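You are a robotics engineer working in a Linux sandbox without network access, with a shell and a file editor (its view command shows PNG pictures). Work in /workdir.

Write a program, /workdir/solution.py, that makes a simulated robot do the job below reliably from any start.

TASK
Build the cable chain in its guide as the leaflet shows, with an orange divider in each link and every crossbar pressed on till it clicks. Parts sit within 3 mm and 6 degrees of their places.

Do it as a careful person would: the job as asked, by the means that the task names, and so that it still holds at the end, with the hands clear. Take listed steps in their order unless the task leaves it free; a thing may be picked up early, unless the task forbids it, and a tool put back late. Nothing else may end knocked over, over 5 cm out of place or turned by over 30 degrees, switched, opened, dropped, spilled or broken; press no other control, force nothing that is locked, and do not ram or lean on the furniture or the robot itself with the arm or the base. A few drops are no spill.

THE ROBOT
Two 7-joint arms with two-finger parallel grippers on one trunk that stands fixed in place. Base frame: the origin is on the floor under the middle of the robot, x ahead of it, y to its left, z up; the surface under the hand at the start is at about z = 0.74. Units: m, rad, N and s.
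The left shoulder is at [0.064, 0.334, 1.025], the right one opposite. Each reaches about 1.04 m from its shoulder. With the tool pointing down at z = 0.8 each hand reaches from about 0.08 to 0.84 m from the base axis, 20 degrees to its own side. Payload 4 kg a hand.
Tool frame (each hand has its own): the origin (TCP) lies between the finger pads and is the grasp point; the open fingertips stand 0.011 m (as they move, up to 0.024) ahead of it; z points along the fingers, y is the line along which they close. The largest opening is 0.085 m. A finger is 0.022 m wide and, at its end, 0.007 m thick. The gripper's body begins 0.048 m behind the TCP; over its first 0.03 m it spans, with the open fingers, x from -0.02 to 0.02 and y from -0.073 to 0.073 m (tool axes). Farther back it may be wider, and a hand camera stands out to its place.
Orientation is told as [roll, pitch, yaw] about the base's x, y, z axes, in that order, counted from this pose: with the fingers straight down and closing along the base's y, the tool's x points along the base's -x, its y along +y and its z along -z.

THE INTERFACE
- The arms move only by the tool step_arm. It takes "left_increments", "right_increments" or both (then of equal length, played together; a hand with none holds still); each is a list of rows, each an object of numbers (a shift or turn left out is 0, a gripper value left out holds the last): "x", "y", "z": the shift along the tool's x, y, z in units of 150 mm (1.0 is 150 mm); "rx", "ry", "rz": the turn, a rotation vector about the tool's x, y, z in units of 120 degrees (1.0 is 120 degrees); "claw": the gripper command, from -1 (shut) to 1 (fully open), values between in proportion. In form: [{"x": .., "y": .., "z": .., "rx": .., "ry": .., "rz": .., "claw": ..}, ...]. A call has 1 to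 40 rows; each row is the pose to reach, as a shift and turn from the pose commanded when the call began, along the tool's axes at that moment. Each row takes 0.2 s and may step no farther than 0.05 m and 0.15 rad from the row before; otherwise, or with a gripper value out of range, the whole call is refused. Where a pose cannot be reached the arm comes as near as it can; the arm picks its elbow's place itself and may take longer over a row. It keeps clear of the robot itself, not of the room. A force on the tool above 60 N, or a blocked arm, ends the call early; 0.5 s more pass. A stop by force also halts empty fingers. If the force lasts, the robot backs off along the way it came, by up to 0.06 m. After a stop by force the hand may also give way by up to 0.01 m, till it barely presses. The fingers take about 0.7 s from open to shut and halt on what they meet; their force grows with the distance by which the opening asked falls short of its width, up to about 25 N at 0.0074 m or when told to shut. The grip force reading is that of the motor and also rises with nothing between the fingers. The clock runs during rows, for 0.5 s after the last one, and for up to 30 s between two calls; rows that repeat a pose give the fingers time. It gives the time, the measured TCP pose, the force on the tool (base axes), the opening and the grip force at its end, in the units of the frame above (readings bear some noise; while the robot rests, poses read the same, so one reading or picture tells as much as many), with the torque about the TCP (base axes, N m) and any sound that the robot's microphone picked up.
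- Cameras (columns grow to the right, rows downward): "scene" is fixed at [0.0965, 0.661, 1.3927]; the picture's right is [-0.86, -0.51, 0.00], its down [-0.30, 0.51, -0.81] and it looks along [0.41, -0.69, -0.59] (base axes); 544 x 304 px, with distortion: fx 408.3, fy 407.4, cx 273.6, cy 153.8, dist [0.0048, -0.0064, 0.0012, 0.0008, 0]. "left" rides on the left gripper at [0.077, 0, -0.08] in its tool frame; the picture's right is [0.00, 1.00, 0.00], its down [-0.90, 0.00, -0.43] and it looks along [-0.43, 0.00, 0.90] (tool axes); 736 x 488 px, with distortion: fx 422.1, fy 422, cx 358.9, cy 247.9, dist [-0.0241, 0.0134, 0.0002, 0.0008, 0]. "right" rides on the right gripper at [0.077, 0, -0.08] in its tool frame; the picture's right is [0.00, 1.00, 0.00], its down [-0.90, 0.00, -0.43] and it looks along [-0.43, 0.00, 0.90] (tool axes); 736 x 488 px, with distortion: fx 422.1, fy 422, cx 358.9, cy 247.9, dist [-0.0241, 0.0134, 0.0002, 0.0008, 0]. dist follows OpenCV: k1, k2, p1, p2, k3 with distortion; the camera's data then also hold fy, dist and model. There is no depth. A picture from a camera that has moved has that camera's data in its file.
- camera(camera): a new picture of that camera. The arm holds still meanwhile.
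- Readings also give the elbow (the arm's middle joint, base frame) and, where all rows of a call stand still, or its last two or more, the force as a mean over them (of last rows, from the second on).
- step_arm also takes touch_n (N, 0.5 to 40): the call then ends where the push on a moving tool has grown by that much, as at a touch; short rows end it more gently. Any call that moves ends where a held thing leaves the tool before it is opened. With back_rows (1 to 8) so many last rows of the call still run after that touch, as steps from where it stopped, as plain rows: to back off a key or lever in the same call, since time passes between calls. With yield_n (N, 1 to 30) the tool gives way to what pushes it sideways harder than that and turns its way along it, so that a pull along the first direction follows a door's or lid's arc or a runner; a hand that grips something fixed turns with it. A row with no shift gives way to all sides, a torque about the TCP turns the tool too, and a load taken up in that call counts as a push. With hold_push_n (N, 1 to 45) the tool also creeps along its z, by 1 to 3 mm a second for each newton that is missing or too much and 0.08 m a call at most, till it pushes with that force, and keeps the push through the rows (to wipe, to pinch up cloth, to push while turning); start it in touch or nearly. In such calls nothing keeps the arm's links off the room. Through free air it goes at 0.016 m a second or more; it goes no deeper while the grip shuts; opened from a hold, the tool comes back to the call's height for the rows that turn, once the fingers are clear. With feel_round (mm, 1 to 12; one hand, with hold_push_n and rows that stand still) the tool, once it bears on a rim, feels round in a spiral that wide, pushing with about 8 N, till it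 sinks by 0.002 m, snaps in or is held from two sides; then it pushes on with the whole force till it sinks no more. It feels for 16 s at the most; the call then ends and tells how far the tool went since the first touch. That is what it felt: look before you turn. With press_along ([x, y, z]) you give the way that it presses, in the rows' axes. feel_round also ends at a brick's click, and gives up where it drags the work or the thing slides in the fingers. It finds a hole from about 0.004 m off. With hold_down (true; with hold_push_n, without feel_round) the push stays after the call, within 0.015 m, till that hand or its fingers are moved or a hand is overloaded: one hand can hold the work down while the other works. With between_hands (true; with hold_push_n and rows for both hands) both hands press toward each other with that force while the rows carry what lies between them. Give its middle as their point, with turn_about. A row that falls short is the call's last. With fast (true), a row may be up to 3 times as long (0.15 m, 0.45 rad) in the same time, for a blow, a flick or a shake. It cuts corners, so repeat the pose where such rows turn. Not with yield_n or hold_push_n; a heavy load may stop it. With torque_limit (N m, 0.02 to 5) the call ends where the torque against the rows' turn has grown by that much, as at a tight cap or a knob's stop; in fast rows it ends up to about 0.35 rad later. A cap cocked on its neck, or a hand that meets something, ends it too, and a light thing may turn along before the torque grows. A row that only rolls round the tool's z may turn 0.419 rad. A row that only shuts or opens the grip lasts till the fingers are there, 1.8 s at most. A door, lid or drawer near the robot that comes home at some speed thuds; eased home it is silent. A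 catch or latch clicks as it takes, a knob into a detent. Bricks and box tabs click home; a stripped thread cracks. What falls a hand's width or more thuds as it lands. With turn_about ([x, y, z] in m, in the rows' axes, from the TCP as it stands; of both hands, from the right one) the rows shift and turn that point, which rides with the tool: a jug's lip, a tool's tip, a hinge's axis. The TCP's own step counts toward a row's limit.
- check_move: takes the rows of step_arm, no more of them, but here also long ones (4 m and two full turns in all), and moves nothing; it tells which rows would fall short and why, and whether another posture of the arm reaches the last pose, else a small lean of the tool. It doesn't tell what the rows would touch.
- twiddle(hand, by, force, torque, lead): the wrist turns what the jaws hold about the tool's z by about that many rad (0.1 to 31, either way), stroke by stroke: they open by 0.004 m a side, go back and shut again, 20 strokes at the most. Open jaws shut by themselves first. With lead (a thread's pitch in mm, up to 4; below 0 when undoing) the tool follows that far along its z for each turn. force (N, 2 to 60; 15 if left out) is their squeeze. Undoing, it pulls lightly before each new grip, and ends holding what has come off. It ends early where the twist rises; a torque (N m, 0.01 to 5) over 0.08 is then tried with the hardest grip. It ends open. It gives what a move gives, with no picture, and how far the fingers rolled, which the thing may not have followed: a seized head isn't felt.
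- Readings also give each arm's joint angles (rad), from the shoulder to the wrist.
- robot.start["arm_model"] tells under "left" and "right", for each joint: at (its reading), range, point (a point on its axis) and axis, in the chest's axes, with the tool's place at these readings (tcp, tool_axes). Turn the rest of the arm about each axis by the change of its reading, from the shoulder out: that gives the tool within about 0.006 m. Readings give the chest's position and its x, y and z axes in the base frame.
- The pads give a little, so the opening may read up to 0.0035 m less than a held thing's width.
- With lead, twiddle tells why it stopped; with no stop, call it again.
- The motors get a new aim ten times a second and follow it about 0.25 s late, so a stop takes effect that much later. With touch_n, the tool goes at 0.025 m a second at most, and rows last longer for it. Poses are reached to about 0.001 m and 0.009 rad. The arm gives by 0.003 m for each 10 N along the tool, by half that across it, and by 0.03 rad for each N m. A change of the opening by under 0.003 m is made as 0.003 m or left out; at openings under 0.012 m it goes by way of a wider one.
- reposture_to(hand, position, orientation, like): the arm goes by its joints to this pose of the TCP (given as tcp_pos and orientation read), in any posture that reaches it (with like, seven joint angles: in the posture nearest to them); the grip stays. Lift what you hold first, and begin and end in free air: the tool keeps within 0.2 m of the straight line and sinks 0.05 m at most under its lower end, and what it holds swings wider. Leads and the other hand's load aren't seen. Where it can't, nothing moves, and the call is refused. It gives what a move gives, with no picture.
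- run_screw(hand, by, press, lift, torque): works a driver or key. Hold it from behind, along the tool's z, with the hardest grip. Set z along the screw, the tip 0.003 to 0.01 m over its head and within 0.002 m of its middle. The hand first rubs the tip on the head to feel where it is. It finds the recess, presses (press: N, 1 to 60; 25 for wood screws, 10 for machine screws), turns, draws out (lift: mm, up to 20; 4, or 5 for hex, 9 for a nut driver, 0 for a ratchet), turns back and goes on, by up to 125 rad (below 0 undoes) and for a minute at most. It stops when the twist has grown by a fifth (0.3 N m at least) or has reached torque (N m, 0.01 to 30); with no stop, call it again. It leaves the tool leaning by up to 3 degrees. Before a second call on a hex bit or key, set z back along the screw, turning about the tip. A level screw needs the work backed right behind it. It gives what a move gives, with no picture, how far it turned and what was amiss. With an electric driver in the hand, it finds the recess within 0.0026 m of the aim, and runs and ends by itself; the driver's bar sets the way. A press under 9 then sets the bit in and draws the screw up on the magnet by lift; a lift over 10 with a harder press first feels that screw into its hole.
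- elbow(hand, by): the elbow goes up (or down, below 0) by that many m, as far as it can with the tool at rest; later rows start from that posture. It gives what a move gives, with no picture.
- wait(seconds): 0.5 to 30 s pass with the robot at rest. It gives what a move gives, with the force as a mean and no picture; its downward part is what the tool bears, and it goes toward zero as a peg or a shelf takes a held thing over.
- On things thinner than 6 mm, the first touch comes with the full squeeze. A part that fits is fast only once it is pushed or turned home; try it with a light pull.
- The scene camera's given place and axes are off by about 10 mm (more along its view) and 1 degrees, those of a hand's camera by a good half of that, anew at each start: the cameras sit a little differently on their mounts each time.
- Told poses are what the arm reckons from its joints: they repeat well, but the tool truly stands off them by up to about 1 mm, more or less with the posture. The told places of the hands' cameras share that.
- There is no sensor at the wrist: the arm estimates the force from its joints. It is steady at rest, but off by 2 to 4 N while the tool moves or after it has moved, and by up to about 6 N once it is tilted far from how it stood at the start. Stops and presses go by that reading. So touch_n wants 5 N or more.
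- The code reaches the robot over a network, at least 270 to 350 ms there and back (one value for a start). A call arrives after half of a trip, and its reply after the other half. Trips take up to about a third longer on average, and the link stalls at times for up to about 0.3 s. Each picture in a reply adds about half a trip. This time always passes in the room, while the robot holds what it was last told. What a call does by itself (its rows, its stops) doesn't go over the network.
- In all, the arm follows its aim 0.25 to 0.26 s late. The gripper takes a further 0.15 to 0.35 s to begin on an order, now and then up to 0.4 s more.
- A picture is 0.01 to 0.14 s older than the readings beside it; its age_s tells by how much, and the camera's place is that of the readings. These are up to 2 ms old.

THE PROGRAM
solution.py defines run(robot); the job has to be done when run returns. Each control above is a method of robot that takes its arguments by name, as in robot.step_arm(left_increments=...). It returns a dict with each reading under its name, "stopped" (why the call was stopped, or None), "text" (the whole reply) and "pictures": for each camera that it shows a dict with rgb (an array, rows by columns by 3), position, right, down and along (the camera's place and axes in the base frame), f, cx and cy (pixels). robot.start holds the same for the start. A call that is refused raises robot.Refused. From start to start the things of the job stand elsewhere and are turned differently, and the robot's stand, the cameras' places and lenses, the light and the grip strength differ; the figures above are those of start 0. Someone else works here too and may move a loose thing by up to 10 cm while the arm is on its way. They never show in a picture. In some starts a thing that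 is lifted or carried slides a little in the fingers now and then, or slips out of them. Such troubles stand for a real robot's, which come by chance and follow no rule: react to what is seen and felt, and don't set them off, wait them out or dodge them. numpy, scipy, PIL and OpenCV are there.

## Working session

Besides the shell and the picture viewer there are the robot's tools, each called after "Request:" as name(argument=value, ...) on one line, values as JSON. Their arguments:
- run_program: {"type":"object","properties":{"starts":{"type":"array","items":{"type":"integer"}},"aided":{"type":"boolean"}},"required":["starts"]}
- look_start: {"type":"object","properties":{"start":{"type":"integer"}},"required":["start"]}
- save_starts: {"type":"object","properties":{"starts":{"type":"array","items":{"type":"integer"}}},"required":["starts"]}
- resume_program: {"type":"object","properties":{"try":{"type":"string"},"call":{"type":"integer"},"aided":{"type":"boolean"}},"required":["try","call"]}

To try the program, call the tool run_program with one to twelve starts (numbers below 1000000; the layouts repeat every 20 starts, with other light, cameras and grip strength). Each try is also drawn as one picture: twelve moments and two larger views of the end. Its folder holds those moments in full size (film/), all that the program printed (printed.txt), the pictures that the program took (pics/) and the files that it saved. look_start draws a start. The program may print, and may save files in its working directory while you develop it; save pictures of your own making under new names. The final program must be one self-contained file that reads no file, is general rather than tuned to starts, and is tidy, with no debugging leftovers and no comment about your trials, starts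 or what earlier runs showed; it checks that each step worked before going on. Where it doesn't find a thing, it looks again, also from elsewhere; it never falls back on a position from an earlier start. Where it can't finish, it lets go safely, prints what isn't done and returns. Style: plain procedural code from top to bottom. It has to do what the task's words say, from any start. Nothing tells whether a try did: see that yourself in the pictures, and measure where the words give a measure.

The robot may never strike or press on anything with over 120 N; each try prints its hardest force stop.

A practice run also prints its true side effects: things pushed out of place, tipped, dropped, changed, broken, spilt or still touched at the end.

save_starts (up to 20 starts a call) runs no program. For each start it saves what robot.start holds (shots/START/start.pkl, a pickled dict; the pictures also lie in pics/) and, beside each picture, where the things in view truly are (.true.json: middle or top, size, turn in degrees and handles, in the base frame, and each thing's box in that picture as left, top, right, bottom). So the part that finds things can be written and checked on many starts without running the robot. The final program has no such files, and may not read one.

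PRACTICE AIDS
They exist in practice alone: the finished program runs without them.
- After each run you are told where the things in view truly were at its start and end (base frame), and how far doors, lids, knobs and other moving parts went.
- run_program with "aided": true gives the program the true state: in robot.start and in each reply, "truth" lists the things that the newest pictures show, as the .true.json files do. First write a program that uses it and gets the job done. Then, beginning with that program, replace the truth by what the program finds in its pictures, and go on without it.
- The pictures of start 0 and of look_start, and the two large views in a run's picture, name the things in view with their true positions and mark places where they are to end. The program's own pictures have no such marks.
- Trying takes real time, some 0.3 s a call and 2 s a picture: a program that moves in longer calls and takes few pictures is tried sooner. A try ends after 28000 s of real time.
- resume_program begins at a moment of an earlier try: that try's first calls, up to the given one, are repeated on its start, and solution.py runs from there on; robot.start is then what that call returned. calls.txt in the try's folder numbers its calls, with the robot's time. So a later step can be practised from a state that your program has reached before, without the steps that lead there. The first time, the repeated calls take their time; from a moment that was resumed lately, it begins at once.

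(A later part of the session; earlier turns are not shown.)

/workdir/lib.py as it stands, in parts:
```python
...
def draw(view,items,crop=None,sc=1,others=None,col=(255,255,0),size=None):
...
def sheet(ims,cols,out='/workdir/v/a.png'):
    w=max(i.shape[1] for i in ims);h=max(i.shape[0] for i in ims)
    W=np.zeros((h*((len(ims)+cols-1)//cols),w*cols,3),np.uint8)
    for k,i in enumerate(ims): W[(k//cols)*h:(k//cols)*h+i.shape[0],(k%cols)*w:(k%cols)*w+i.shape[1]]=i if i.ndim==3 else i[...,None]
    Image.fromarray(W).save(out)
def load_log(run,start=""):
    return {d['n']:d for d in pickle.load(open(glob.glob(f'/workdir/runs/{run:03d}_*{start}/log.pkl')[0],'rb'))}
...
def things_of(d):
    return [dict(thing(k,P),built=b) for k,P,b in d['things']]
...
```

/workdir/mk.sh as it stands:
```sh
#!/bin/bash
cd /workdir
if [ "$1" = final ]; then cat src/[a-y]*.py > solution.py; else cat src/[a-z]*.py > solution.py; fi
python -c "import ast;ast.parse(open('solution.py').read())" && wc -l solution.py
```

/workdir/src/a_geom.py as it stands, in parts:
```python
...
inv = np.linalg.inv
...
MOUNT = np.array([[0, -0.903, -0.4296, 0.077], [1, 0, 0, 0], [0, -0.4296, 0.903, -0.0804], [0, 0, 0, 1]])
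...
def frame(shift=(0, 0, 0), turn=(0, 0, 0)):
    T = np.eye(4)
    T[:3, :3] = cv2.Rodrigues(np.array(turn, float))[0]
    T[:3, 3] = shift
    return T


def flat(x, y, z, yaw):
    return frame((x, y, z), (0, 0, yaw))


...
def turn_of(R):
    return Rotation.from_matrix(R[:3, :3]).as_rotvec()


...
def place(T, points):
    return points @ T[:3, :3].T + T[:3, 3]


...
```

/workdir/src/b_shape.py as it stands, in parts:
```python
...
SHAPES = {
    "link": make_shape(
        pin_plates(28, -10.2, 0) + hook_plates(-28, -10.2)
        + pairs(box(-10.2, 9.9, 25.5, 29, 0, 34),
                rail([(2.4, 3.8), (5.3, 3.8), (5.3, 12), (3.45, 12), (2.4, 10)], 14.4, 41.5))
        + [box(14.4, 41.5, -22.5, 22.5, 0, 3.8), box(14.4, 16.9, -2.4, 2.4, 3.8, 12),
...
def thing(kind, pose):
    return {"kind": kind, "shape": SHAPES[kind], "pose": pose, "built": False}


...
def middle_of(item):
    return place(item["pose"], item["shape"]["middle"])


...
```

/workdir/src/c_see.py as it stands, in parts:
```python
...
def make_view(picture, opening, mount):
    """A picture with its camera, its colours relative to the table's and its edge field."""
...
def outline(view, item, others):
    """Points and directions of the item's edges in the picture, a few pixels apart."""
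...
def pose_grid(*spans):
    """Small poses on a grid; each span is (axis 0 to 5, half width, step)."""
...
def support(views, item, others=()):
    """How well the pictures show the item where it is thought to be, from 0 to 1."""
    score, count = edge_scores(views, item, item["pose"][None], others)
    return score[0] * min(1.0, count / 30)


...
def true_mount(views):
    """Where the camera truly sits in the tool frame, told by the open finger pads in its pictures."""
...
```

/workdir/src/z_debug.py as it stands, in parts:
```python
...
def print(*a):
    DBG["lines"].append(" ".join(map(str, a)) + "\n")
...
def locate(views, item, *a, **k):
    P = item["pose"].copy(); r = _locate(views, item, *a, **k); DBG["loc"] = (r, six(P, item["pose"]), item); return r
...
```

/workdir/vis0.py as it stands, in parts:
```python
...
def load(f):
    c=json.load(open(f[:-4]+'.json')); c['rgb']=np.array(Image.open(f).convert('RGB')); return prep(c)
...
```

```bash
cd /workdir && for s in 99 97 103 96; do echo "-- $s"; grep -E "^==|seat " runs/026_start$s/full.txt | awk '/^==/{printf "%s %s %s ", substr($3,1,1), $(NF-3), $(NF-1)} /seat /{gsub(/[\[\]]/," "); printf "[%s %s] | ", $2,$3} END{print ""}'; grep seated runs/026_start$s/full.txt | head -6 | awk '{gsub(/[\[\]]/," "); printf "%s,%s  ", $4,$5} END{print ""}'; done; grep -n "" runs/026_start105/full.txt | grep -E "==|stopped|anyhow.* 4v" | tail -n 22 | cut -c1-170
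```

```text
-- 99
l left -8 l left -7 [0.55 0.08] | l left -15 [0.43 -0.15] | l right -15 [-0.12 -0.27] | l right -15 [-0.56 -0.62] | l right -7 [-0.81 -0.66] | e right -38 [-0.96 -0.42] | d right -22 [0.09 -0.43] | d right -15 [-0.05 -0.74] | d right -8 [-0.13 -1.04] | d right -8 [-0.52 -1.02] | d right -8 [-0.91 -0.79] | c left -8 [0.11 -0.67] | c right -15 [0.26 -0.69] | c right -7 [-0. -0.78] | c right -23 [-0.33 -1.24] | c right 15 [-1.06 -0.01] | 
0.12,-0.28  -0.6,0.32  -0.45,-0.29  0.03,-0.16  -0.24,-0.29  -0.34,-0.14  
-- 97
l left -7 [-0.26 -0.48] | l left -15 [-0.13 -0.59] | l right -15 [1.01 -0.66] | l right -15 [1.23 -0.87] | l [ -0. l right -8 [1.01 -0.49] | e to 0. e right -8 [1.03 -0.58] | d right -22 [0.77 -0.59] | d right -15 [1.16 -0.93] | d right -15 [1.11 -1.32] | d right -15 [1.35 -0.84] | d right -8 [1.5 -0.6] | c left -7 [-0.38 -0.61] | c right -15 [0.99 -0.61] | c right -15 [0.65 -0.24] | c right -8 [0.46 0.16] | c right 0 [0.52 0.32] | 
0.1,0.17  0.4,-0.16  0.47,-0.32  -0.11,0.1  -0.05,-0.21  0.99,0.07  
-- 103
l left -0 [-0.02 0.25] | l left -0 l left 0 [-0.07 0.09] | l left 0 [0.53 0.86] | l right -0 [0.24 1.64] | l right -0 [0.59 0.93] | e left -0 [0.5 0.57] | d right -0 [-0.19 0.99] | d right -0 [0.14 1.82] | d right -0 [0.4 1.59] | d right -0 [0.64 1.62] | d right -0 [0.91 1.45] | c left -0 [-0.14 0.65] | c left -0 [-0.06 0.95] | c right 0 [0.14 1.7] | c right 0 [0.65 1.62] | c to 0.39 c right -0 [1.1 1.46] | 
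0.05,-0.27  0.49,0.8  0.4,-0.23  0.13,-0.57  0.26,0.59  -0.2,0.05  
-- 96
l left 0 [0.48 -0.01] | l left -0 [0.14 0.25] | l right 0 [0.49 0.64] | l right 0 [0.66 0.64] | l right -0 [0.74 0.62] | e left -8 [1.12 0.83] | d right 0 [0.21 0.29] | d right 0 [0.37 0.64] | d right 0 [0.58 0.64] | d right 0 [0.75 0.4] | d right 0 [1.05 0.6] | c right -0 [0.43 0.35] | c right 0 [-0.22 0.88] | c right 0 [0.32 0.8] | c right 8 [0.02 1.04] | c to 0. c right -0 [0.33 0.83] | 
-0.36,0.05  0.02,1.  0.38,-0.04  0.44,-0.28  0.56,-0.07  -0.42,0.33  
57:== t443 divider at [ 0.64 -0.27] right lean -7 build
64:== t483 divider at [ 0.6  -0.27] right lean -7 build
71:== t522 divider at [ 0.56 -0.27] right lean 0 build
78:== t560 divider at [ 0.51 -0.27] right lean 0 build
85:== t597 crossbar at [ 0.73 -0.19] right lean -15 build
88:crossbar 1: the right arm was stopped: stopped in row 12 (right hand): the held thing left the tool; the commanded pose is now the measured one
91:  #60 anyhow crossbar 4v 0.66 [0.454, -0.031, 0.747] tilt 180 true off [-0.66 -0.63  0.  ] tilt 180
92:== t754 crossbar at [ 0.45 -0.03] right lean -52 turn w18 tilt 180>70 lean>58 to [ 0.46 -0.01]
99:  #76 anyhow crossbar 4v 0.85 [0.461, -0.027, 0.747] tilt 0 true off [-0.93 -1.3   0.  ] tilt 0
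100:== t949 crossbar at [ 0.46 -0.03] left lean -0 build
103:crossbar 1: the left arm was stopped: stopped in row 16 (left hand): the held thing left the tool; the commanded pose is now the measured one
106:  #92 anyhow crossbar 4v 0.89 [0.555, 0.026, 0.747] tilt 0 true off [-0.16 -0.27  0.  ] tilt 0
107:== t1103 crossbar at [0.55 0.03] left lean -0 build
114:== t1152 crossbar at [ 0.45 -0.29] right lean -7 build
121:== t1200 crossbar at [ 0.62 -0.35] right lean -8 build
128:== t1247 crossbar at [ 0.74 -0.4 ] right lean -8 build
135:== t1292 crossbar at [ 0.48 -0.4 ] right lean 0 build
138:crossbar 5: the right arm was stopped: stopped in row 6 (right hand): the held thing left the tool; the commanded pose is now the measured one
141:  #116 anyhow crossbar 4v 0.63 [0.456, -0.379, 0.747] tilt 180 true off [-0.98 -0.54  0.  ] tilt 180
142:== t1443 crossbar at [ 0.46 -0.38] right lean -53 turn w18 tilt 180>70 lean>57 to [ 0.46 -0.01]
149:  #132 anyhow crossbar 4v 0.85 [0.463, -0.017, 0.747] tilt 0 true off [-0.57 -0.82  0.  ] tilt 0
150:== t1625 crossbar at [ 0.46 -0.02] right lean -0 build
```

```bash
cd /workdir && cat > t24.py <<'EOF'
from lib import *
np.set_printoptions(precision=0,suppress=True,linewidth=200)
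for f in sorted(glob.glob('runs/0[1-9]*/log.pkl')):
    if int(f[5:8])<int(sys.argv[1]): continue
    try: L=pickle.load(open(f,'rb'))
    except Exception: continue
    if not L or not L[-1].get('truth') or not L[-1].get('things'): continue
    G=L[-1]['things'][0][1]; y0=round(G[1,3],2); x0=G[0,3]
    hist={}
    for d in L:
        for t in d['truth'] or []:
            c=t['centre']
            if t['name'] in('chain link','end bracket') and abs(c[0]-x0)<0.004 and abs(c[2]-0.761)<0.0012:
                a=(y0-c[1])*1000; k=6 if t['name']=='end bracket' else int(round((a+28)/56)); e=round(a-(302 if k==6 else 56*k-28))
                h=hist.setdefault(k,[])
                if not h or h[-1][0]!=e: h.append((e,d['n']))
    if len(hist)>4: print(f[5:-8],round(x0,2),' | '.join(' '.join(f'{e:+d}'+(f'@{n}' if i else '') for i,(e,n) in enumerate(hist[k])) for k in sorted(hist)))
EOF
python t24.py 10
```

```text
011_start0 0.5 +0 | +0 -1@49 | +0 -1@45 | +0 -1@47 | -1 | -1
013_start0 0.5 +0 | +0 -1@46 +0@50 +1@52 +0@72 -1@74 | +0 -1@32 +0@50 +1@66 +0@68 -1@88 | -1 +0@52 +1@66 +0@68 -1@88 | -1 +0@52 | -2 -1@50 +0@66
013_start12 0.6 +0 | +0 | +0 | +0 | +0 +1@24 +0@36 | +0
013_start6 0.55 +0 | +0 | +0 +1@24 +0@26 +1@53 | +0 +1@22 | +1 | +1
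013_start8 0.65 +0 | +0 | +0 | +0 | +0 +1@36 +0@44 | +1
014_start52 0.6 +0 | +0 | +0 | +0 -1@94 | -1 | +0
017_start42 0.6 +0 -1@33 +0@39 -1@61 +0@64 | -1 +0@39 -1@42 +0@64 | -1 | -1 | -2 -1@61 | -2 -1@67 -2@89
017_start49 0.6 +0 | +0 -1@39 +0@76 | +0 -1@39 | -1 | -1 -2@61 -1@76 | -2 -1@76
017_start53 0.6 +0 -1@17 +0@26 | -1 +0@26 -1@59 +0@84 | -1 +0@26 -1@59 +0@84 | -1 +0@26 -1@59 +0@84 | -1 +0@84 | -1
018_start62 0.6 +0 -1@30 | +0 -1@27 | +0 -1@24 | -1 | -2 | -2
018_start65 0.65 +0 | +0 | +0 | +0 | +0
018_start73 0.6 +0 | +0 | +0 | +0 +1@79 +0@196 | +0 +1@79 +0@196 | +1
018_start78 0.5 +0 | +0 | +0 +1@23 | +1 | +1 | +1
025_start81 0.7 +0 | +0 | +0 +1@39 +0@48 | +0 +1@27 +0@48 +1@70 | +1 | +1
025_start82 0.6 +0 | +0 | +1 +0@50 +1@54 | +1 | +1 | +1
025_start85 0.65 +0 | -1 +0@95 -1@97 | -1 | -1 | -1 -2@61 -1@73 | -2
025_start93 0.6 +0 | +0 | +1 +0@23 | +1 +0@57 | +1 +0@45 +1@60 | +0
026_start103 0.5 +0 | +0 | +1 +0@39 +1@42 +0@67 +1@69 | +1 | +1 | +1
026_start105 0.65 +0 | +0 +1@20 +0@97 | +1 +0@97 | +1 +0@101 | +1 +2@29 +1@32 | +2 +1@97
026_start96 0.5 +0 | +0 | +1 +0@47 | +1 +0@53 | +1 +0@53 | +1
026_start97 0.7 +0 | +0 | +0 | +0 +1@31 +0@40 +1@43 +0@51 | +0 +1@31 +0@51 | +1 +0@53
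026_start98 0.5 +0 | +0 | +0 +1@23 +0@26 +1@38 +0@47 | +0 +1@41 +0@47 | +0 +1@44 +0@51 | +0
026_start99 0.7 +0 -1@36 +0@63 -1@65 | -1 +0@63 -1@65 | -1 | -1 | -2 -1@63 -2@69 | -2
```

```bash
cd /workdir && cp solution.py keep_026.py && sed -i 's/^DROP = .*/DROP = {"divider": 0.45}/' src/z_debug.py && ./mk.sh
```

```text
1866 solution.py
```

Request:
run_program(starts=[120,124,127,130], aided=true)

```text
start 120: the program ran to its end; ended at 1405 s after 537 calls; force stops 0; side effects: none; picture: runs/027_start120/film.png
truly, at the start (base frame, m): chain link middle [0.363, 0.195, 0.757], turned 132.0 degrees; divider middle [0.351, -0.282, 0.763], turned -88.0 degrees; chain link middle [0.363, 0.075, 0.757], turned 166.0 degrees; divider middle [0.393, -0.281, 0.763], turned -88.0 degrees; chain link middle [0.375, -0.011, 0.757], turned 175.0 degrees; divider middle [0.435, -0.28, 0.763], turned -88.0 degrees; chain link middle [0.336, -0.104, 0.757], turned 18.0 degrees; divider middle [0.477, -0.279, 0.763], turned -88.0 degrees; chain link middle [0.374, -0.2, 0.757], turned -179.0 degrees; divider middle [0.519, -0.278, 0.763], turned -88.0 degrees; end bracket middle [0.591, 0.291, 0.757], turned 142.0 degrees; crossbar middle [0.273, -0.245, 0.747], turned 1.0 degrees; crossbar middle [0.468, -0.383, 0.747], turned -87.0 degrees; crossbar middle [0.619, -0.298, 0.747], turned 36.0 degrees; crossbar middle [0.352, -0.397, 0.747], turned -161.0 degrees; crossbar middle [0.586, -0.371, 0.747], turned -111.0 degrees
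truly, at the end (base frame, m): chain link middle [0.503, 0.112, 0.761], turned -90.0 degrees; divider middle [0.504, -0.141, 0.763], turned 90.0 degrees; chain link middle [0.504, 0.056, 0.761], turned -90.0 degrees; divider middle [0.504, -0.084, 0.763], turned -90.0 degrees; chain link middle [0.504, 0.0, 0.761], turned -90.0 degrees; divider middle [0.504, -0.028, 0.763], turned -90.0 degrees; chain link middle [0.504, -0.056, 0.761], turned -90.0 degrees; divider middle [0.504, 0.028, 0.763], turned -90.0 degrees; chain link middle [0.504, -0.113, 0.761], turned -90.0 degrees; divider middle [0.504, 0.084, 0.763], turned -90.0 degrees; end bracket middle [0.504, -0.163, 0.761], turned -90.0 degrees; crossbar middle [0.504, 0.084, 0.776], turned -90.0 degrees; crossbar middle [0.504, -0.084, 0.776], turned -90.0 degrees; crossbar middle [0.504, 0.028, 0.776], turned 90.0 degrees; crossbar middle [0.504, -0.141, 0.776], turned -90.0 degrees; crossbar middle [0.504, -0.028, 0.776], turned -90.0 degrees
divider 2: TEST DROP at row 5/12 [ 0.41 -0.05]
divider 5: TEST DROP at row 2/8 [ 0.41 -0.14]
The chain is built.

start 124: the program ran to its end; ended at 5186 s after 1803 calls; force stops 0; side effects: none; picture: runs/027_start124/film.png
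truly, at the start (base frame, m): chain link middle [0.488, 0.13, 0.757], turned 122.0 degrees; divider middle [0.503, -0.323, 0.763], turned -95.0 degrees; chain link middle [0.512, -0.157, 0.757], turned -78.0 degrees; divider middle [0.544, -0.326, 0.763], turned -95.0 degrees; chain link middle [0.549, -0.033, 0.757], turned -3.0 degrees; divider middle [0.586, -0.33, 0.763], turned -95.0 degrees; chain link middle [0.429, -0.146, 0.757], turned -92.0 degrees; divider middle [0.628, -0.333, 0.763], turned -95.0 degrees; chain link middle [0.496, -0.256, 0.757], turned -178.0 degrees; divider middle [0.67, -0.337, 0.763], turned -95.0 degrees; end bracket middle [0.689, 0.199, 0.757], turned -4.0 degrees; crossbar middle [0.427, -0.353, 0.747], turned 23.0 degrees; crossbar middle [0.581, -0.209, 0.747], turned -168.0 degrees; crossbar middle [0.532, -0.477, 0.747], turned -157.0 degrees; crossbar middle [0.823, -0.471, 0.747], turned -63.0 degrees; crossbar middle [0.651, -0.425, 0.747], turned 129.0 degrees
truly, at the end (base frame, m): chain link middle [0.653, 0.062, 0.761], turned -90.0 degrees; divider middle [0.503, -0.323, 0.763], turned -95.0 degrees; chain link middle [0.516, -0.129, 0.757], turned -72.0 degrees; chain link middle [0.653, 0.006, 0.761], turned -90.0 degrees; chain link middle [0.555, -0.255, 0.764], turned -177.0 degrees; chain link middle [0.483, 0.018, 0.757], turned 39.0 degrees; crossbar middle [0.427, -0.353, 0.747], turned 23.0 degrees; crossbar middle [0.584, -0.208, 0.747], turned -167.0 degrees; crossbar middle [0.532, -0.477, 0.747], turned -157.0 degrees; divider rest middle [0.586, -0.33, 0.748], turned -95.0 degrees
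oes not go in
link 3: the link does not go in
link 4: the link does not go in
link 4: the link does not go in
link 4: the chain is not to be seen
link 4: the chain is not to be seen
link 4: the chain is not to be seen
link 4: the chain is not to be seen
link 4: the chain is not to be seen
link 4: the chain is not to be seen
link 4: the chain is not to be seen
link 4: the chain is not to be seen
link 4: the chain is not to be seen
link 4: the chain is not to be seen
link 4: the chain is not to be seen
Stopped: link 4 could not be built in.
Not done: link 4, link 5, end bracket 1, divider 1, divider 2, divider 3, divider 4, divider 5, crossbar 1, crossbar 2, crossbar 3, crossbar 4, crossbar 5

start 127: the program ran to its end; ended at 1828 s after 692 calls; force stops 0; side effects: none; picture: runs/027_start127/film.png
truly, at the start (base frame, m): chain link middle [0.584, 0.159, 0.757], turned 103.0 degrees; divider middle [0.434, -0.374, 0.763], turned -92.0 degrees; chain link middle [0.45, -0.043, 0.757], turned 136.0 degrees; divider middle [0.476, -0.376, 0.763], turned -92.0 degrees; chain link middle [0.464, 0.076, 0.757], turned -153.0 degrees; divider middle [0.518, -0.378, 0.763], turned -92.0 degrees; chain link middle [0.467, -0.179, 0.757], turned -30.0 degrees; divider middle [0.56, -0.379, 0.763], turned -92.0 degrees; chain link middle [0.471, -0.276, 0.757], turned -179.0 degrees; divider middle [0.602, -0.381, 0.763], turned -92.0 degrees; end bracket middle [0.703, 0.14, 0.757], turned -75.0 degrees; crossbar middle [0.438, -0.501, 0.747], turned -142.0 degrees; crossbar middle [0.721, -0.314, 0.747], turned 33.0 degrees; crossbar middle [0.531, -0.461, 0.747], turned 145.0 degrees; crossbar middle [0.585, -0.109, 0.747], turned -175.0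 degrees; crossbar middle [0.653, -0.454, 0.747], turned -104.0 degrees
truly, at the end (base frame, m): chain link middle [0.653, 0.012, 0.761], turned -90.0 degrees; divider middle [0.654, -0.239, 0.763], turned 90.0 degrees; chain link middle [0.654, -0.1, 0.761], turned -90.0 degrees; divider middle [0.654, -0.016, 0.763], turned -90.0 degrees; chain link middle [0.654, -0.044, 0.761], turned -90.0 degrees; divider middle [0.654, -0.072, 0.763], turned -90.0 degrees; chain link middle [0.654, -0.155, 0.761], turned -90.0 degrees; divider middle [0.654, -0.128, 0.763], turned -90.0 degrees; chain link middle [0.654, -0.211, 0.761], turned -90.0 degrees; divider middle [0.654, -0.183, 0.763], turned -90.0 degrees; end bracket middle [0.654, -0.261, 0.761], turned -90.0 degrees; crossbar middle [0.654, -0.183, 0.776], turned -90.0 degrees; crossbar middle [0.654, -0.016, 0.776], turned 90.0 degrees; crossbar middle [0.654, -0.128, 0.776], turned 90.0 degrees; crossbar middle [0.654, -0.239, 0.776], turned -90.0 degrees; crossbar middle [0.654, -0.072, 0.776], turned -90.0 degrees
divider 1: TEST DROP at row 5/15 [ 0.53 -0.2 ]
divider 1: the right arm was stopped: stopped in row 3 (right hand): the held thing left the tool; the commanded pose is now the measured one
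divider 1: the divider is no longer where it was
divider 1: the divider is no longer where it was
divider 3: TEST DROP at row 5/10 [ 0.56 -0.13]
divider 5: TEST DROP at row 2/12 [ 0.49 -0.07]
The chain is built.

start 130: the program ran to its end; ended at 1697 s after 639 calls; force stops 0; side effects: none; picture: runs/027_start130/film.png
truly, at the start (base frame, m): chain link middle [0.568, 0.207, 0.757], turned 142.0 degrees; divider middle [0.413, -0.341, 0.763], turned -96.0 degrees; chain link middle [0.423, 0.0, 0.757], turned -96.0 degrees; divider middle [0.455, -0.345, 0.763], turned -96.0 degrees; chain link middle [0.334, -0.102, 0.757], turned 100.0 degrees; divider middle [0.497, -0.35, 0.763], turned -96.0 degrees; chain link middle [0.438, -0.116, 0.757], turned 139.0 degrees; divider middle [0.538, -0.354, 0.763], turned -96.0 degrees; chain link middle [0.393, -0.483, 0.757], turned 87.0 degrees; divider middle [0.58, -0.359, 0.763], turned -96.0 degrees; end bracket middle [0.379, 0.217, 0.757], turned -88.0 degrees; crossbar middle [0.333, -0.289, 0.747], turned -116.0 degrees; crossbar middle [0.696, -0.41, 0.747], turned 84.0 degrees; crossbar middle [0.535, -0.432, 0.747], turned -125.0 degrees; crossbar middle [0.413, -0.248, 0.747], turned 8.0 degrees; crossbar middle [0.619, -0.449, 0.747], turned -64.0 degrees
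truly, at the end (base frame, m): chain link middle [0.553, 0.062, 0.761], turned -90.0 degrees; divider middle [0.554, 0.034, 0.763], turned -90.0 degrees; chain link middle [0.554, 0.006, 0.761], turned -90.0 degrees; divider middle [0.554, -0.023, 0.763], turned -90.0 degrees; chain link middle [0.554, -0.051, 0.761], turned -90.0 degrees; divider middle [0.554, -0.079, 0.763], turned -90.0 degrees; chain link middle [0.554, -0.107, 0.761], turned -90.0 degrees; divider middle [0.554, -0.135, 0.763], turned -90.0 degrees; chain link middle [0.554, -0.163, 0.761], turned -90.0 degrees; divider middle [0.554, -0.192, 0.763], turned -89.0 degrees; end bracket middle [0.554, -0.213, 0.761], turned -90.0 degrees; crossbar middle [0.554, -0.022, 0.776], turned -90.0 degrees; crossbar middle [0.554, -0.079, 0.776], turned 90.0 degrees; crossbar middle [0.554, -0.135, 0.776], turned -90.0 degrees; crossbar middle [0.553, 0.034, 0.776], turned 90.0 degrees; crossbar middle [0.554, -0.191, 0.776], turned -90.0 degrees
divider 2: TEST DROP at row 5/12 [ 0.46 -0.09]
divider 3: the right arm was stopped: stopped in row 6 (right hand): the held thing left the tool; the commanded pose is now the measured one
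divider 4: TEST DROP at row 4/11 [ 0.46 -0.21]
The chain is built.
```

```bash
cd /workdir; head -n 75 runs/027_start124/full.txt | cut -c1-170
```

```text
stock ends at 11 missing [] wall -0.53
stock ends at 11 missing [] wall -0.533
== t87 link at [0.49 0.13] left lean 0 build
  #12 spot True [-0.7  -0.05 -0.  ] 0.64
   feel 8 short -0.0 off [0.09 0.17] F [0.5, -1.0, 0.8]  
  #13 held [-0.02  0.04 -0.03 -0.   -0.18  0.25] 0.64 0.0581
   seat [ 0.55  0.98  1.05  0.   -0.   -0.  ]
   feel 8 short 1.2 off [ 0.65 -0.1 ] F [1.6, -1.4, 3.8]  
  #14 seated 0.62 [ 0.   -0.21  0.02 -0.03  0.1  -0.15]
== t162 link at [ 0.55 -0.03] left lean -7 build
  #15 spot True [ 0.41  0.41 -0.31] 0.63
   feel 8 short -0.6 off [-0.07  0.13] F [0.6, -1.0, 1.3]  
  #16 held [ 1.19  0.01  0.33  0.06 -0.13 -0.09] 0.63 0.0581
   seat [ 0.26  0.52  0.74  0.   -0.   -0.  ]
   feel 8 short 1.4 off [ 0.18 -0.17] F [0.5, -1.4, 4.0]  
  #17 seated 0.64 [ 0.   -0.34  0.16 -0.04  0.06 -0.08]
== t202 link at [ 0.43 -0.15] right lean -0 build
  #18 spot True [-0.   -0.16  0.71] 0.37
   feel 8 short -0.1 off [-0.23 -0.4 ] F [0.6, -0.6, 1.8]  
  #19 held [-0.75  0.07  1.72 -0.04  0.66  0.3 ] 0.57 0.0581
   seat [ 3.02  0.   -5.09  0.   -0.   -0.  ]
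   feel 8 short 40.8 off [0.51 0.15] F [2.0, -1.1, 0.6] stop 
   feel 8 short 42.0 off [ 0.71 -0.35] F [1.0, -1.8, 1.7] stop 
   feel 8 short 8.4 off [0.01 1.35] F [1.5, 2.4, 3.0] stop 
   feel 8 short 8.4 off [0.61 1.25] F [2.7, 2.7, 2.3] stop 
   feel 8 short 8.5 off [1.51 1.25] F [2.8, 3.0, 2.5] stop 
   feel 8 short 8.2 off [0.01 1.35] F [2.0, 2.3, 2.4] stop 
   feel 8 short 8.4 off [0.71 1.25] F [3.6, 2.1, 1.6] stop 
   feel 8 short 8.3 off [0.41 1.25] F [3.0, 1.4, 2.1] stop 
   feel 8 short 8.4 off [1.31 1.25] F [2.5, 1.6, 2.2] stop 
   feel 8 short 8.3 off [0.11 1.35] F [1.3, 0.9, 3.3] stop 
   feel 8 short 8.4 off [1.81 1.25] F [0.8, 0.8, 2.1] stop 
   feel 8 short 12.3 off [1.21 1.25] F [0.1, 0.0, 0.6] stop 
link 3: the link does not go in
   feel 7 short 3.4 off [1.77 0.7 ] F [1.2, 0.5, 2.3] stop 
stock ends at 30 missing ['link'] wall -0.533
  #30 anyhow link 11v 0.50 [0.428, -0.145, 0.757] tilt 0 true off [-1.18  0.01  0.01] tilt 0
  #34 anyhow link 4v 0.34 [0.428, -0.145, 0.757] tilt 0 true off [-1.23 -0.31  0.  ] tilt 0
not found: link
stock ends at 45 missing ['link'] wall -0.533
  #45 anyhow link 11v 0.48 [0.428, -0.145, 0.757] tilt 0 true off [-1.13 -0.19  0.  ] tilt 0
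  #49 anyhow link 4v 0.35 [0.428, -0.144, 0.757] tilt 0 true off [-1.23  0.56  0.01] tilt 0
== t556 link at [ 0.43 -0.14] right lean 7 build
  #50 spot True [-2.26  1.02 -0.23] 0.45
   feel 8 short -0.2 off [-0.33 -0.38] F [2.0, -0.3, 0.6]  
  #51 held [ 2.73 -0.01  1.45 -0.05 -0.28  0.14] 0.57 0.0581
   seat [-2.64  2.18 -5.35  0.   -0.   -0.  ]
   feel 8 short 8.3 off [ 0.15 -2.25] F [2.0, -2.6, 2.7] stop 
   feel 8 short 8.4 off [ 0.55 -2.66] F [2.0, -2.8, 2.0] stop 
   feel 8 short 8.2 off [ 0.05 -2.35] F [1.0, -3.0, 1.6] stop 
   feel 8 short 8.4 off [ 0.15 -2.25] F [2.3, -2.8, 1.9] stop 
   feel 8 short 8.2 off [ 0.65 -2.26] F [2.2, -3.1, 1.3] stop 
   feel 8 short 11.6 off [-0.45 -2.15] F [0.9, -3.2, -1.8] stop 
   feel 8 short 8.3 off [ 0.05 -2.36] F [0.5, -3.2, 1.3] stop 
   feel 8 short 8.2 off [-0.25 -2.25] F [1.6, -3.2, 1.2] stop 
   feel 8 short 8.1 off [ 0.25 -2.36] F [1.8, -3.6, 1.5] stop 
   feel 8 short 8.2 off [-0.25 -2.25] F [-0.4, -3.6, 2.0] stop 
   feel 8 short 8.2 off [ 0.15 -2.46] F [1.0, -3.3, 1.1] stop 
   feel 8 short 13.0 off [-0.35 -2.05] F [-1.8, -4.4, 0.3] stop 
link 3: the link does not go in
   feel 7 short 3.0 off [-0.03 -0.78] F [-0.4, 0.3, 0.8] stop 
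stock ends at 62 missing ['link'] wall -0.533
  #62 anyhow link 11v 0.50 [0.427, -0.146, 0.757] tilt 0 true off [-1.63  0.09  0.  ] tilt 0
  #66 anyhow link 4v 0.36 [0.427, -0.145, 0.757] tilt 0 true off [-1.65  0.58  0.01] tilt 0
== t779 link at [ 0.51 -0.16] right lean -0 build
  #67 spot True [ 0.15 -0.01  0.73] 0.35
   feel 8 short -0.4 off [-0.65 -0.12] F [1.6, 0.4, 2.2]  
  #68 held [-0.3   0.02  1.8  -0.12  0.83  0.09] 0.58 0.0581
   seat [ 3.86  1.16 -3.74  0.   -0.   -0.  ]
   feel 8 short 17.9 off [-0.54  2.55] F [1.8, 3.0, -1.1] stop 
   feel 8 short 6.9 off [0.16 1.95] F [1.4, 3.1, 2.5] stop 
   feel 8 short 7.1 off [-0.54  2.25] F [0.4, 3.4, 1.9] stop 
   feel 8 short 7.0 off [-0.14  2.35] F [0.4, 2.8, 2.2] stop 
   feel 8 short 7.0 off [0.56 1.85] F [2.8, 3.8, 1.3] stop 
   feel 8 short 6.9 off [-0.34  2.25] F [0.2, 2.6, 1.2] stop 
```

View /workdir/runs/027_start124/film.png

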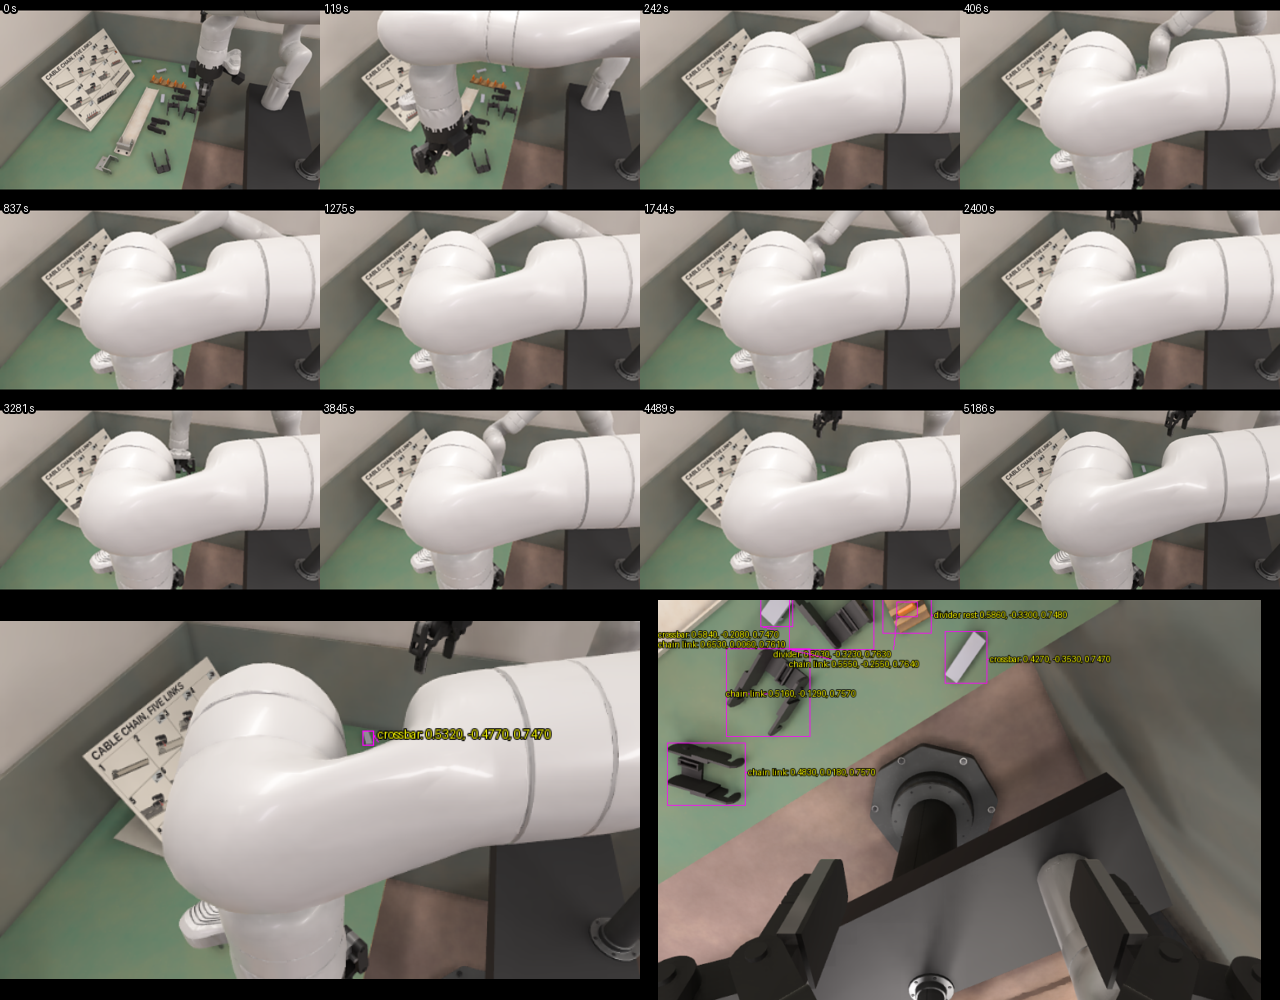

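```bash
cd /workdir && cat > t25.py <<'EOF'
from lib import *
def six(A,B):
    E=inv(A)@B; return np.r_[E[:3,3]*1000,np.degrees(turn_of(E))]
L=load_log(27,124)
ims=[]
for hand,ns in (('left',range(1,7)),('right',range(7,12))):
    V=[make_view(L[n]['pic'],0.085,MOUNT) for n in ns]
    m=true_mount(V); m2=next(d['mount'] for n,d in L.items() if n>11 and d['hand']==hand)
    print(hand,six(MOUNT,m),six(MOUNT,m2))
    for mm in (m,m2):
        W=[make_view(L[n]['pic'],0.085,mm) for n in ns]
        print([round(support([v],thing('pads',v['tool'])),2) for v in W])
    if hand=='right':
        for v in W[:2]: ims.append(draw(v,[thing('pads',v['tool'])]+things_of(L[12])))
sheet(ims,2)
EOF
python t25.py
```

```text
left [-0.91   3.694  2.38   0.879 -0.39  -0.017] [-0.95   3.614  2.449  0.838 -0.364 -0.006]
[np.float64(0.9), np.float64(0.9), np.float64(0.92), np.float64(0.9), np.float64(0.9), np.float64(0.92)]
[np.float64(0.9), np.float64(0.9), np.float64(0.92), np.float64(0.9), np.float64(0.9), np.float64(0.92)]
right [ -3.211   2.097 -14.125  -0.088   0.278  -0.092] [ -3.12    3.184 -15.838   0.098   0.259  -0.039]
[np.float64(0.91), np.float64(0.88), np.float64(0.91), np.float64(0.91), np.float64(0.89)]
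[np.float64(0.81), np.float64(0.77), np.float64(0.8), np.float64(0.8), np.float64(0.78)]
```

View /workdir/v/a.png

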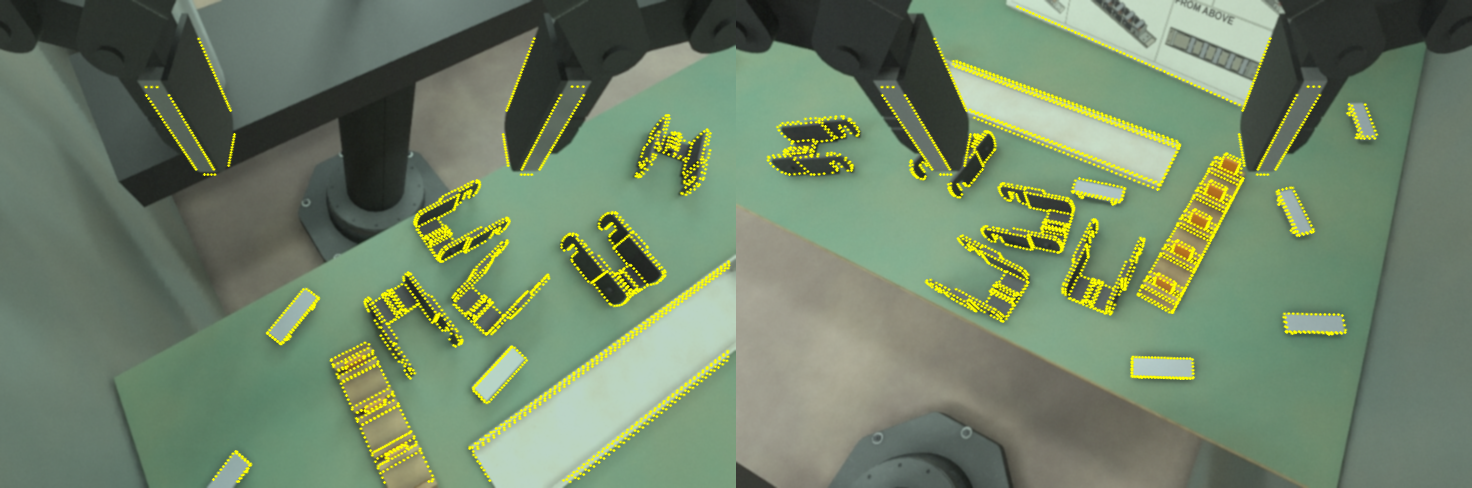

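```bash
cd /workdir && cat > t26.py <<'EOF'
from lib import *
np.set_printoptions(precision=2)
def six(A,B):
    E=inv(A)@B; return np.r_[E[:3,3]*1000,np.degrees(turn_of(E))]
L=load_log(27,124)
print({k:L[7]['pic'][k] for k in L[7]['pic'] if k!='rgb'}); print([L[n]['opening'] for n in range(1,12)])
V=[make_view(L[n]['pic'],0.085,MOUNT) for n in range(7,12)]; m=true_mount(V)
ims=[]
for mm in (m,L[18]['mount']):
  for n in (18,19):
    d=L[n]; v=make_view(d['pic'],d['opening'],mm); T=things_of(d)
    for it in T:
        if it['kind'] in('link','crossbar','guide') and len(outline(v,it,T)[0])>60:
            t=thing(it['kind'],it['pose']); s=locate([v],t,t['pose']@pose_grid((0,.008,.001),(1,.008,.001),(2,.012,.002)),[0.01]*3+[0.01]*3,[o for o in T if o is not it])
            print(n,it['kind'],it['pose'][:3,3].round(3),round(s,2),(t['pose']-it['pose'])[:3,3]*1000)
    ims.append(draw(v,T))
sheet(ims[2:],2)
EOF
python t26.py
```

```text
{'position': array([ 0.56, -0.34,  1.15]), 'right': array([-0.52, -0.85, -0.  ]), 'down': array([-0.77,  0.47,  0.43]), 'along': array([-0.37,  0.23, -0.9 ]), 'f': 422.1, 'cx': 358.9, 'cy': 247.9, 'fy': 422.0, 'dist': array([-0.02,  0.01,  0.  ,  0.  ,  0.  ]), 'model': 'radial', 'age_s': 0.04}
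[0.0851, 0.0851, 0.0851, 0.0851, 0.0851, 0.0851, 0.0851, 0.0851, 0.0851, 0.0851, 0.0851]
18 guide [0.65 0.09 0.74] 0.68 [  7.12  -9.08 -12.77]
18 link [ 0.49 -0.26  0.74] 0.57 [ 0.67 -3.12 -7.38]
18 link [ 0.43 -0.15  0.74] 0.56 [ 0.43 -2.72 -6.79]
18 link [ 0.51 -0.16  0.74] 0.58 [ 0.63 -2.4  -6.94]
18 crossbar [ 0.58 -0.21  0.74] 0.69 [ 0.94 -3.01 -7.89]
19 guide [0.65 0.09 0.74] 0.41 [-0.45 -0.95 -2.26]
19 link [0.65 0.01 0.74] 0.53 [-0.15 -3.38 -6.99]
19 link [0.65 0.06 0.74] 0.5 [ 0.24 -3.72 -7.27]
19 link [ 0.51 -0.16  0.74] 0.79 [-0.63 -4.   -7.27]
18 guide [0.65 0.09 0.74] 0.68 [  8.1   -9.24 -11.07]
18 link [ 0.49 -0.26  0.74] 0.57 [ 0.62 -2.95 -6.11]
18 link [ 0.43 -0.15  0.74] 0.57 [ 0.48 -2.36 -5.07]
18 link [ 0.51 -0.16  0.74] 0.59 [ 0.66 -2.11 -5.23]
18 crossbar [ 0.58 -0.21  0.74] 0.68 [ 0.95 -2.86 -6.36]
19 guide [0.65 0.09 0.74] 0.42 [-0.3  -0.49 -0.05]
19 link [0.65 0.01 0.74] 0.53 [-0.07 -3.04 -5.08]
19 link [0.65 0.06 0.74] 0.51 [ 0.37 -3.42 -5.26]
19 link [ 0.51 -0.16  0.74] 0.8 [-0.88 -3.71 -6.06]
```

View /workdir/v/a.png

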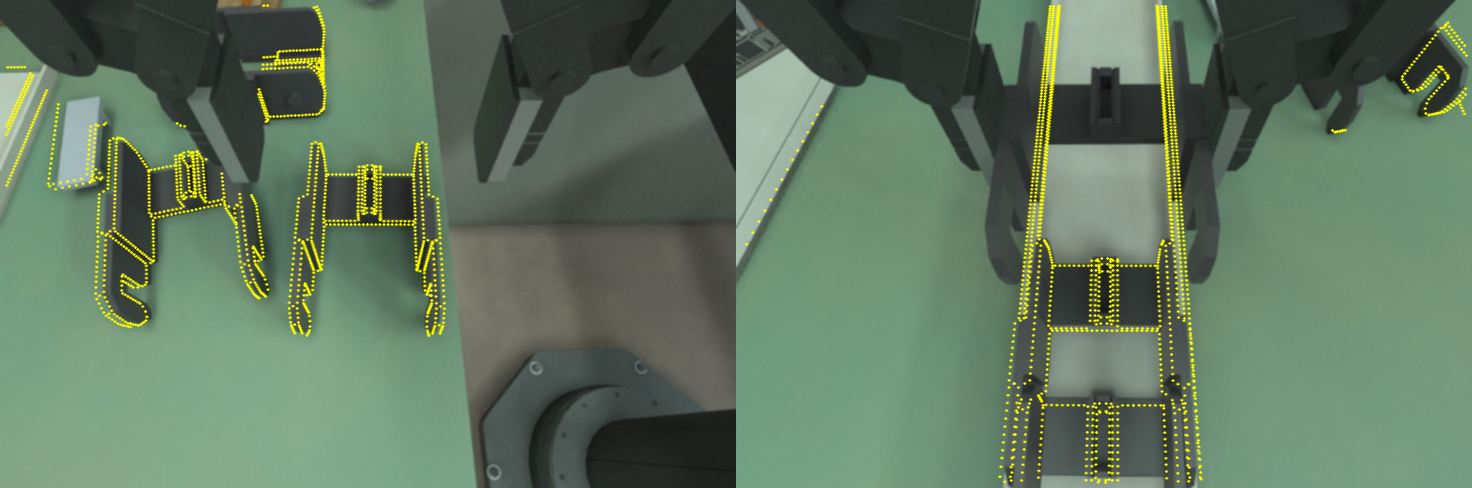

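```bash
cd /workdir && cat > t27.py <<'EOF'
from lib import *
np.set_printoptions(precision=2)
L=load_log(27,124)
V=[make_view(L[n]['pic'],0.085,MOUNT) for n in range(7,12)]; m=true_mount(V)
N={'chain link':'link','crossbar':'crossbar'}
for n in (7,8,9,18,19,31,32,33,34,51):
    d=L[n]; v=make_view(d['pic'],d['opening'],m)
    T=[]
    for t in d['truth']:
        if t['name'] in N and t['tilt']==0:
            sh=SHAPES[N[t['name']]]; T.append(thing(N[t['name']],flat(*t['centre'],np.radians(t['yaw']))@frame(-(sh['low']+sh['high'])/2*(0,0,1))))
    for it in T[:4]:
        if len(outline(v,it,T)[0])>100:
            t=thing(it['kind'],it['pose']); s=locate([v],t,t['pose']@pose_grid((0,.008,.001),(1,.008,.001),(2,.012,.002)),[0.02]*3+[0.005]*3,[o for o in T if o is not it])
            a,b=[place(inv(v['camera']),middle_of(x))*1000 for x in (it,t)]
            print(n,it['kind'],round(s,2),a.round(),'cam',b-a,'base',(middle_of(t)-middle_of(it))*1000)
EOF
python t27.py
```

```text
7 link 0.5 [-363.  104.  509.] cam [-2.    2.16 11.24] base [-4.82  5.22 -9.2 ]
7 link 0.45 [-123.  -55.  432.] cam [-0.17  0.6  10.14] base [-4.15  2.68 -8.88]
7 link 0.63 [-255.  -27.  446.] cam [-2.25  1.07 12.59] base [ -4.35   5.22 -10.88]
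7 link 0.53 [-89.  15. 466.] cam [0.35 1.28 9.6 ] base [-4.74  2.43 -8.09]
8 link 0.63 [367. 112. 514.] cam [ 4.33 -0.35 11.28] base [  2.26   5.88 -10.32]
8 link 0.58 [ 87.  21. 469.] cam [ 0.79 -1.48  9.2 ] base [ 2.03  1.86 -8.94]
8 link 0.64 [186. 104. 509.] cam [ 2.61 -0.89 10.42] base [ 2.21  3.96 -9.78]
8 link 0.52 [133. -43. 439.] cam [ 1.12 -1.73  7.14] base [ 0.88  1.68 -7.19]
9 link 0.53 [ 171. -142.  391.] cam [ 1.51 -2.15  7.97] base [ 0.7   2.03 -8.11]
9 link 0.64 [270. -59. 431.] cam [ 4.02 -2.43 10.39] base [  0.34   4.65 -10.4 ]
9 link 0.61 [ 217. -207.  361.] cam [ 1.92 -2.6   7.66] base [ 0.03  2.18 -8.03]
18 link 0.58 [ 89.  13. 195.] cam [-0.38 -0.34  7.85] base [-0.45 -3.08 -7.23]
18 link 0.53 [  5.   5. 191.] cam [-0.87 -0.33  7.56] base [-0.94 -2.96 -6.96]
19 link 0.53 [  4. -90. 131.] cam [-0.36 -0.2   8.14] base [-0.32 -3.31 -7.44]
19 link 0.79 [-135.  106.  228.] cam [-1.88  1.04  8.91] base [-1.84 -4.77 -7.61]
19 link 0.53 [  4. -39. 155.] cam [-0.96 -0.02  7.7 ] base [-0.92 -3.28 -6.97]
19 link 0.52 [  3.  32. 133.] cam [-0.83  0.33  7.43] base [-0.79 -3.48 -6.58]
31 link 0.68 [ -9.  83. 208.] cam [-0.21 -0.19  7.84] base [ 3.18 -0.21 -7.16]
31 link 0.61 [  3.   7. 172.] cam [ 0.27 -0.22  7.1 ] base [ 2.84  0.27 -6.51]
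32 link 0.67 [-83.  -6. 166.] cam [-0.24 -0.13  8.05] base [ 0.2   3.35 -7.32]
32 link 0.64 [  1.   5. 171.] cam [-0.05  0.46  7.83] base [ 0.02  3.79 -6.86]
33 link 0.57 [ 14. -73. 135.] cam [-0.14  0.21  8.04] base [-3.66  0.1  -7.16]
33 link 0.68 [  2.   3. 171.] cam [-0.56  0.59  7.86] base [-3.92  0.52 -6.84]
34 link 0.6 [ 88.  15. 177.] cam [-0.24  0.04  7.79] base [-0.21 -3.41 -7.  ]
34 link 0.56 [  4.   4. 171.] cam [-0.33 -0.16  7.5 ] base [-0.3  -3.11 -6.83]
51 link 0.52 [ -1.  80. 229.] cam [ 1.35 -0.37  7.85] base [-1.39  3.99 -6.76]
51 link 0.56 [ -1.  33. 198.] cam [0.67 0.02 7.99] base [-0.72  4.39 -6.67]
51 link 0.52 [  2.  13. 124.] cam [0.07 0.01 7.26] base [-0.11  3.99 -6.06]
```

```bash
cd /workdir && cat > t28.py <<'EOF'
from lib import *
np.set_printoptions(precision=1)
def six(A,B):
    E=inv(A)@B; return np.r_[E[:3,3]*1000,np.degrees(turn_of(E))]
for f in sorted(glob.glob('runs/0[1-9]*/moves.pkl')):
    if int(f[5:8])<25: continue
    M=pickle.load(open(f,'rb')); L=pickle.load(open(f.replace('moves','log'),'rb')); out=f[5:-10]
    for hand,k in (('left',1),('right',8)):
        d=L[k]; m=[e for e in M if e['t']<=d['t']][-1]; v=make_view(d['pic'],0.085,MOUNT)
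        mm=next(e['mount'] for e in L if e['hand']==hand and e['mount'] is not None)
        out+=f"  told {six(m[hand][1]@MOUNT,v['camera'])[:3]} fit {six(MOUNT,mm)}"
    print(out); del L
EOF
python t28.py
```

```text
025_start81  told [ 0.2  0.6 -0.2] fit [-2.4  1.3  7.1  0.3  0.4  0.7]  told [-0.1 -0.  -0.3] fit [ 1.6  2.9  2.7 -0.8  0.6  0.3]
025_start82  told [-0.1  0.5 -0.2] fit [-1.6 -1.2  5.5  0.2 -0.1 -0.3]  told [-0.8  0.2  0.1] fit [ 6.   2.5 -0.5 -0.4  0.3 -1.1]
025_start85  told [ 0.1 -0.  -0.6] fit [ 2.1  1.9 -2.9  0.  -0.2 -0.1]  told [ 0.4  0.1 -0.1] fit [-2.5 -6.7  1.5  0.1 -0.2 -0.1]
025_start93  told [ 0.2  0.1 -0.1] fit [ 1.3 -1.5 -5.4 -0.  -0.2 -0. ]  told [-0.2  0.2  0.3] fit [-5.6 -1.8 -4.4  0.  -0.1  0.6]
026_start103  told [-0.3  0.1 -0.4] fit [ 3.8  0.1  2.2  0.   0.3 -0.3]  told [ 0.1 -0.3  0. ] fit [11.9 -1.2 -8.2 -0.  -0.3 -0.2]
026_start105  told [-0.4 -0.1 -0.7] fit [ 1.5  1.1  6.5 -0.1  0.5  0.1]  told [ 0.2 -0.2 -0.2] fit [  7.3  -3.1 -12.5   0.    0.3   0.8]
026_start96  told [ 0.4  0.5 -0.3] fit [ 4.8 -3.3 -0.8 -0.2 -0.3 -0.3]  told [0.2 0.1 0.1] fit [ 0.9  0.1  0.4 -0.7 -0.1  0.1]
026_start97  told [-0.5  0.1 -0.6] fit [-3.7 -0.6 -0.9 -0.1 -0.   0.3]  told [ 0.2 -0.1 -0.1] fit [ 0.2  0.3  5.6  0.   0.4 -0.1]
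026_start98  told [ 0.1 -0.1 -0.4] fit [ 1.2 -6.3  0.3  0.3 -0.   0. ]  told [ 0.1  0.2 -0. ] fit [ 1.7 -0.6  6.  -0.1  0.  -0.1]
026_start99  told [-0.2 -0.5 -1. ] fit [ 1.5  3.6 11.2 -0.2 -0.2 -0.3]  told [ 0.6 -0.1  0.1] fit [ 3.7  3.4 -0.7  0.  -0.   0.1]
027_start120  told [-0.   0.1 -0.5] fit [ 6.5 -2.8  4.9  0.1  0.3  0.5]  told [-0.4 -0.   0.2] fit [ 0.8 -0.4  5.2 -0.2 -0.6  0.4]
027_start124  told [-0.1  0.1 -0.9] fit [-1.   3.6  2.4  0.8 -0.4 -0. ]  told [ 0.1 -0.4  7.2] fit [ -3.1   3.2 -15.8   0.1   0.3  -0. ]
027_start127  told [-0.2 -0.4 -0.4] fit [ 0.8  1.4  6.4 -0.1 -0.  -0.3]  told [ 0.8 -0.5  0.1] fit [ 0.9  6.  -6.4  0.3 -0.4 -0.4]
027_start130  told [-0.1  0.4 -1. ] fit [ 1.1  1.6  3.6  0.1 -0.3  0.4]  told [-0.2  0.2 -0.1] fit [ 1.8 -4.  11.1 -0.6  0.4  0.2]
```

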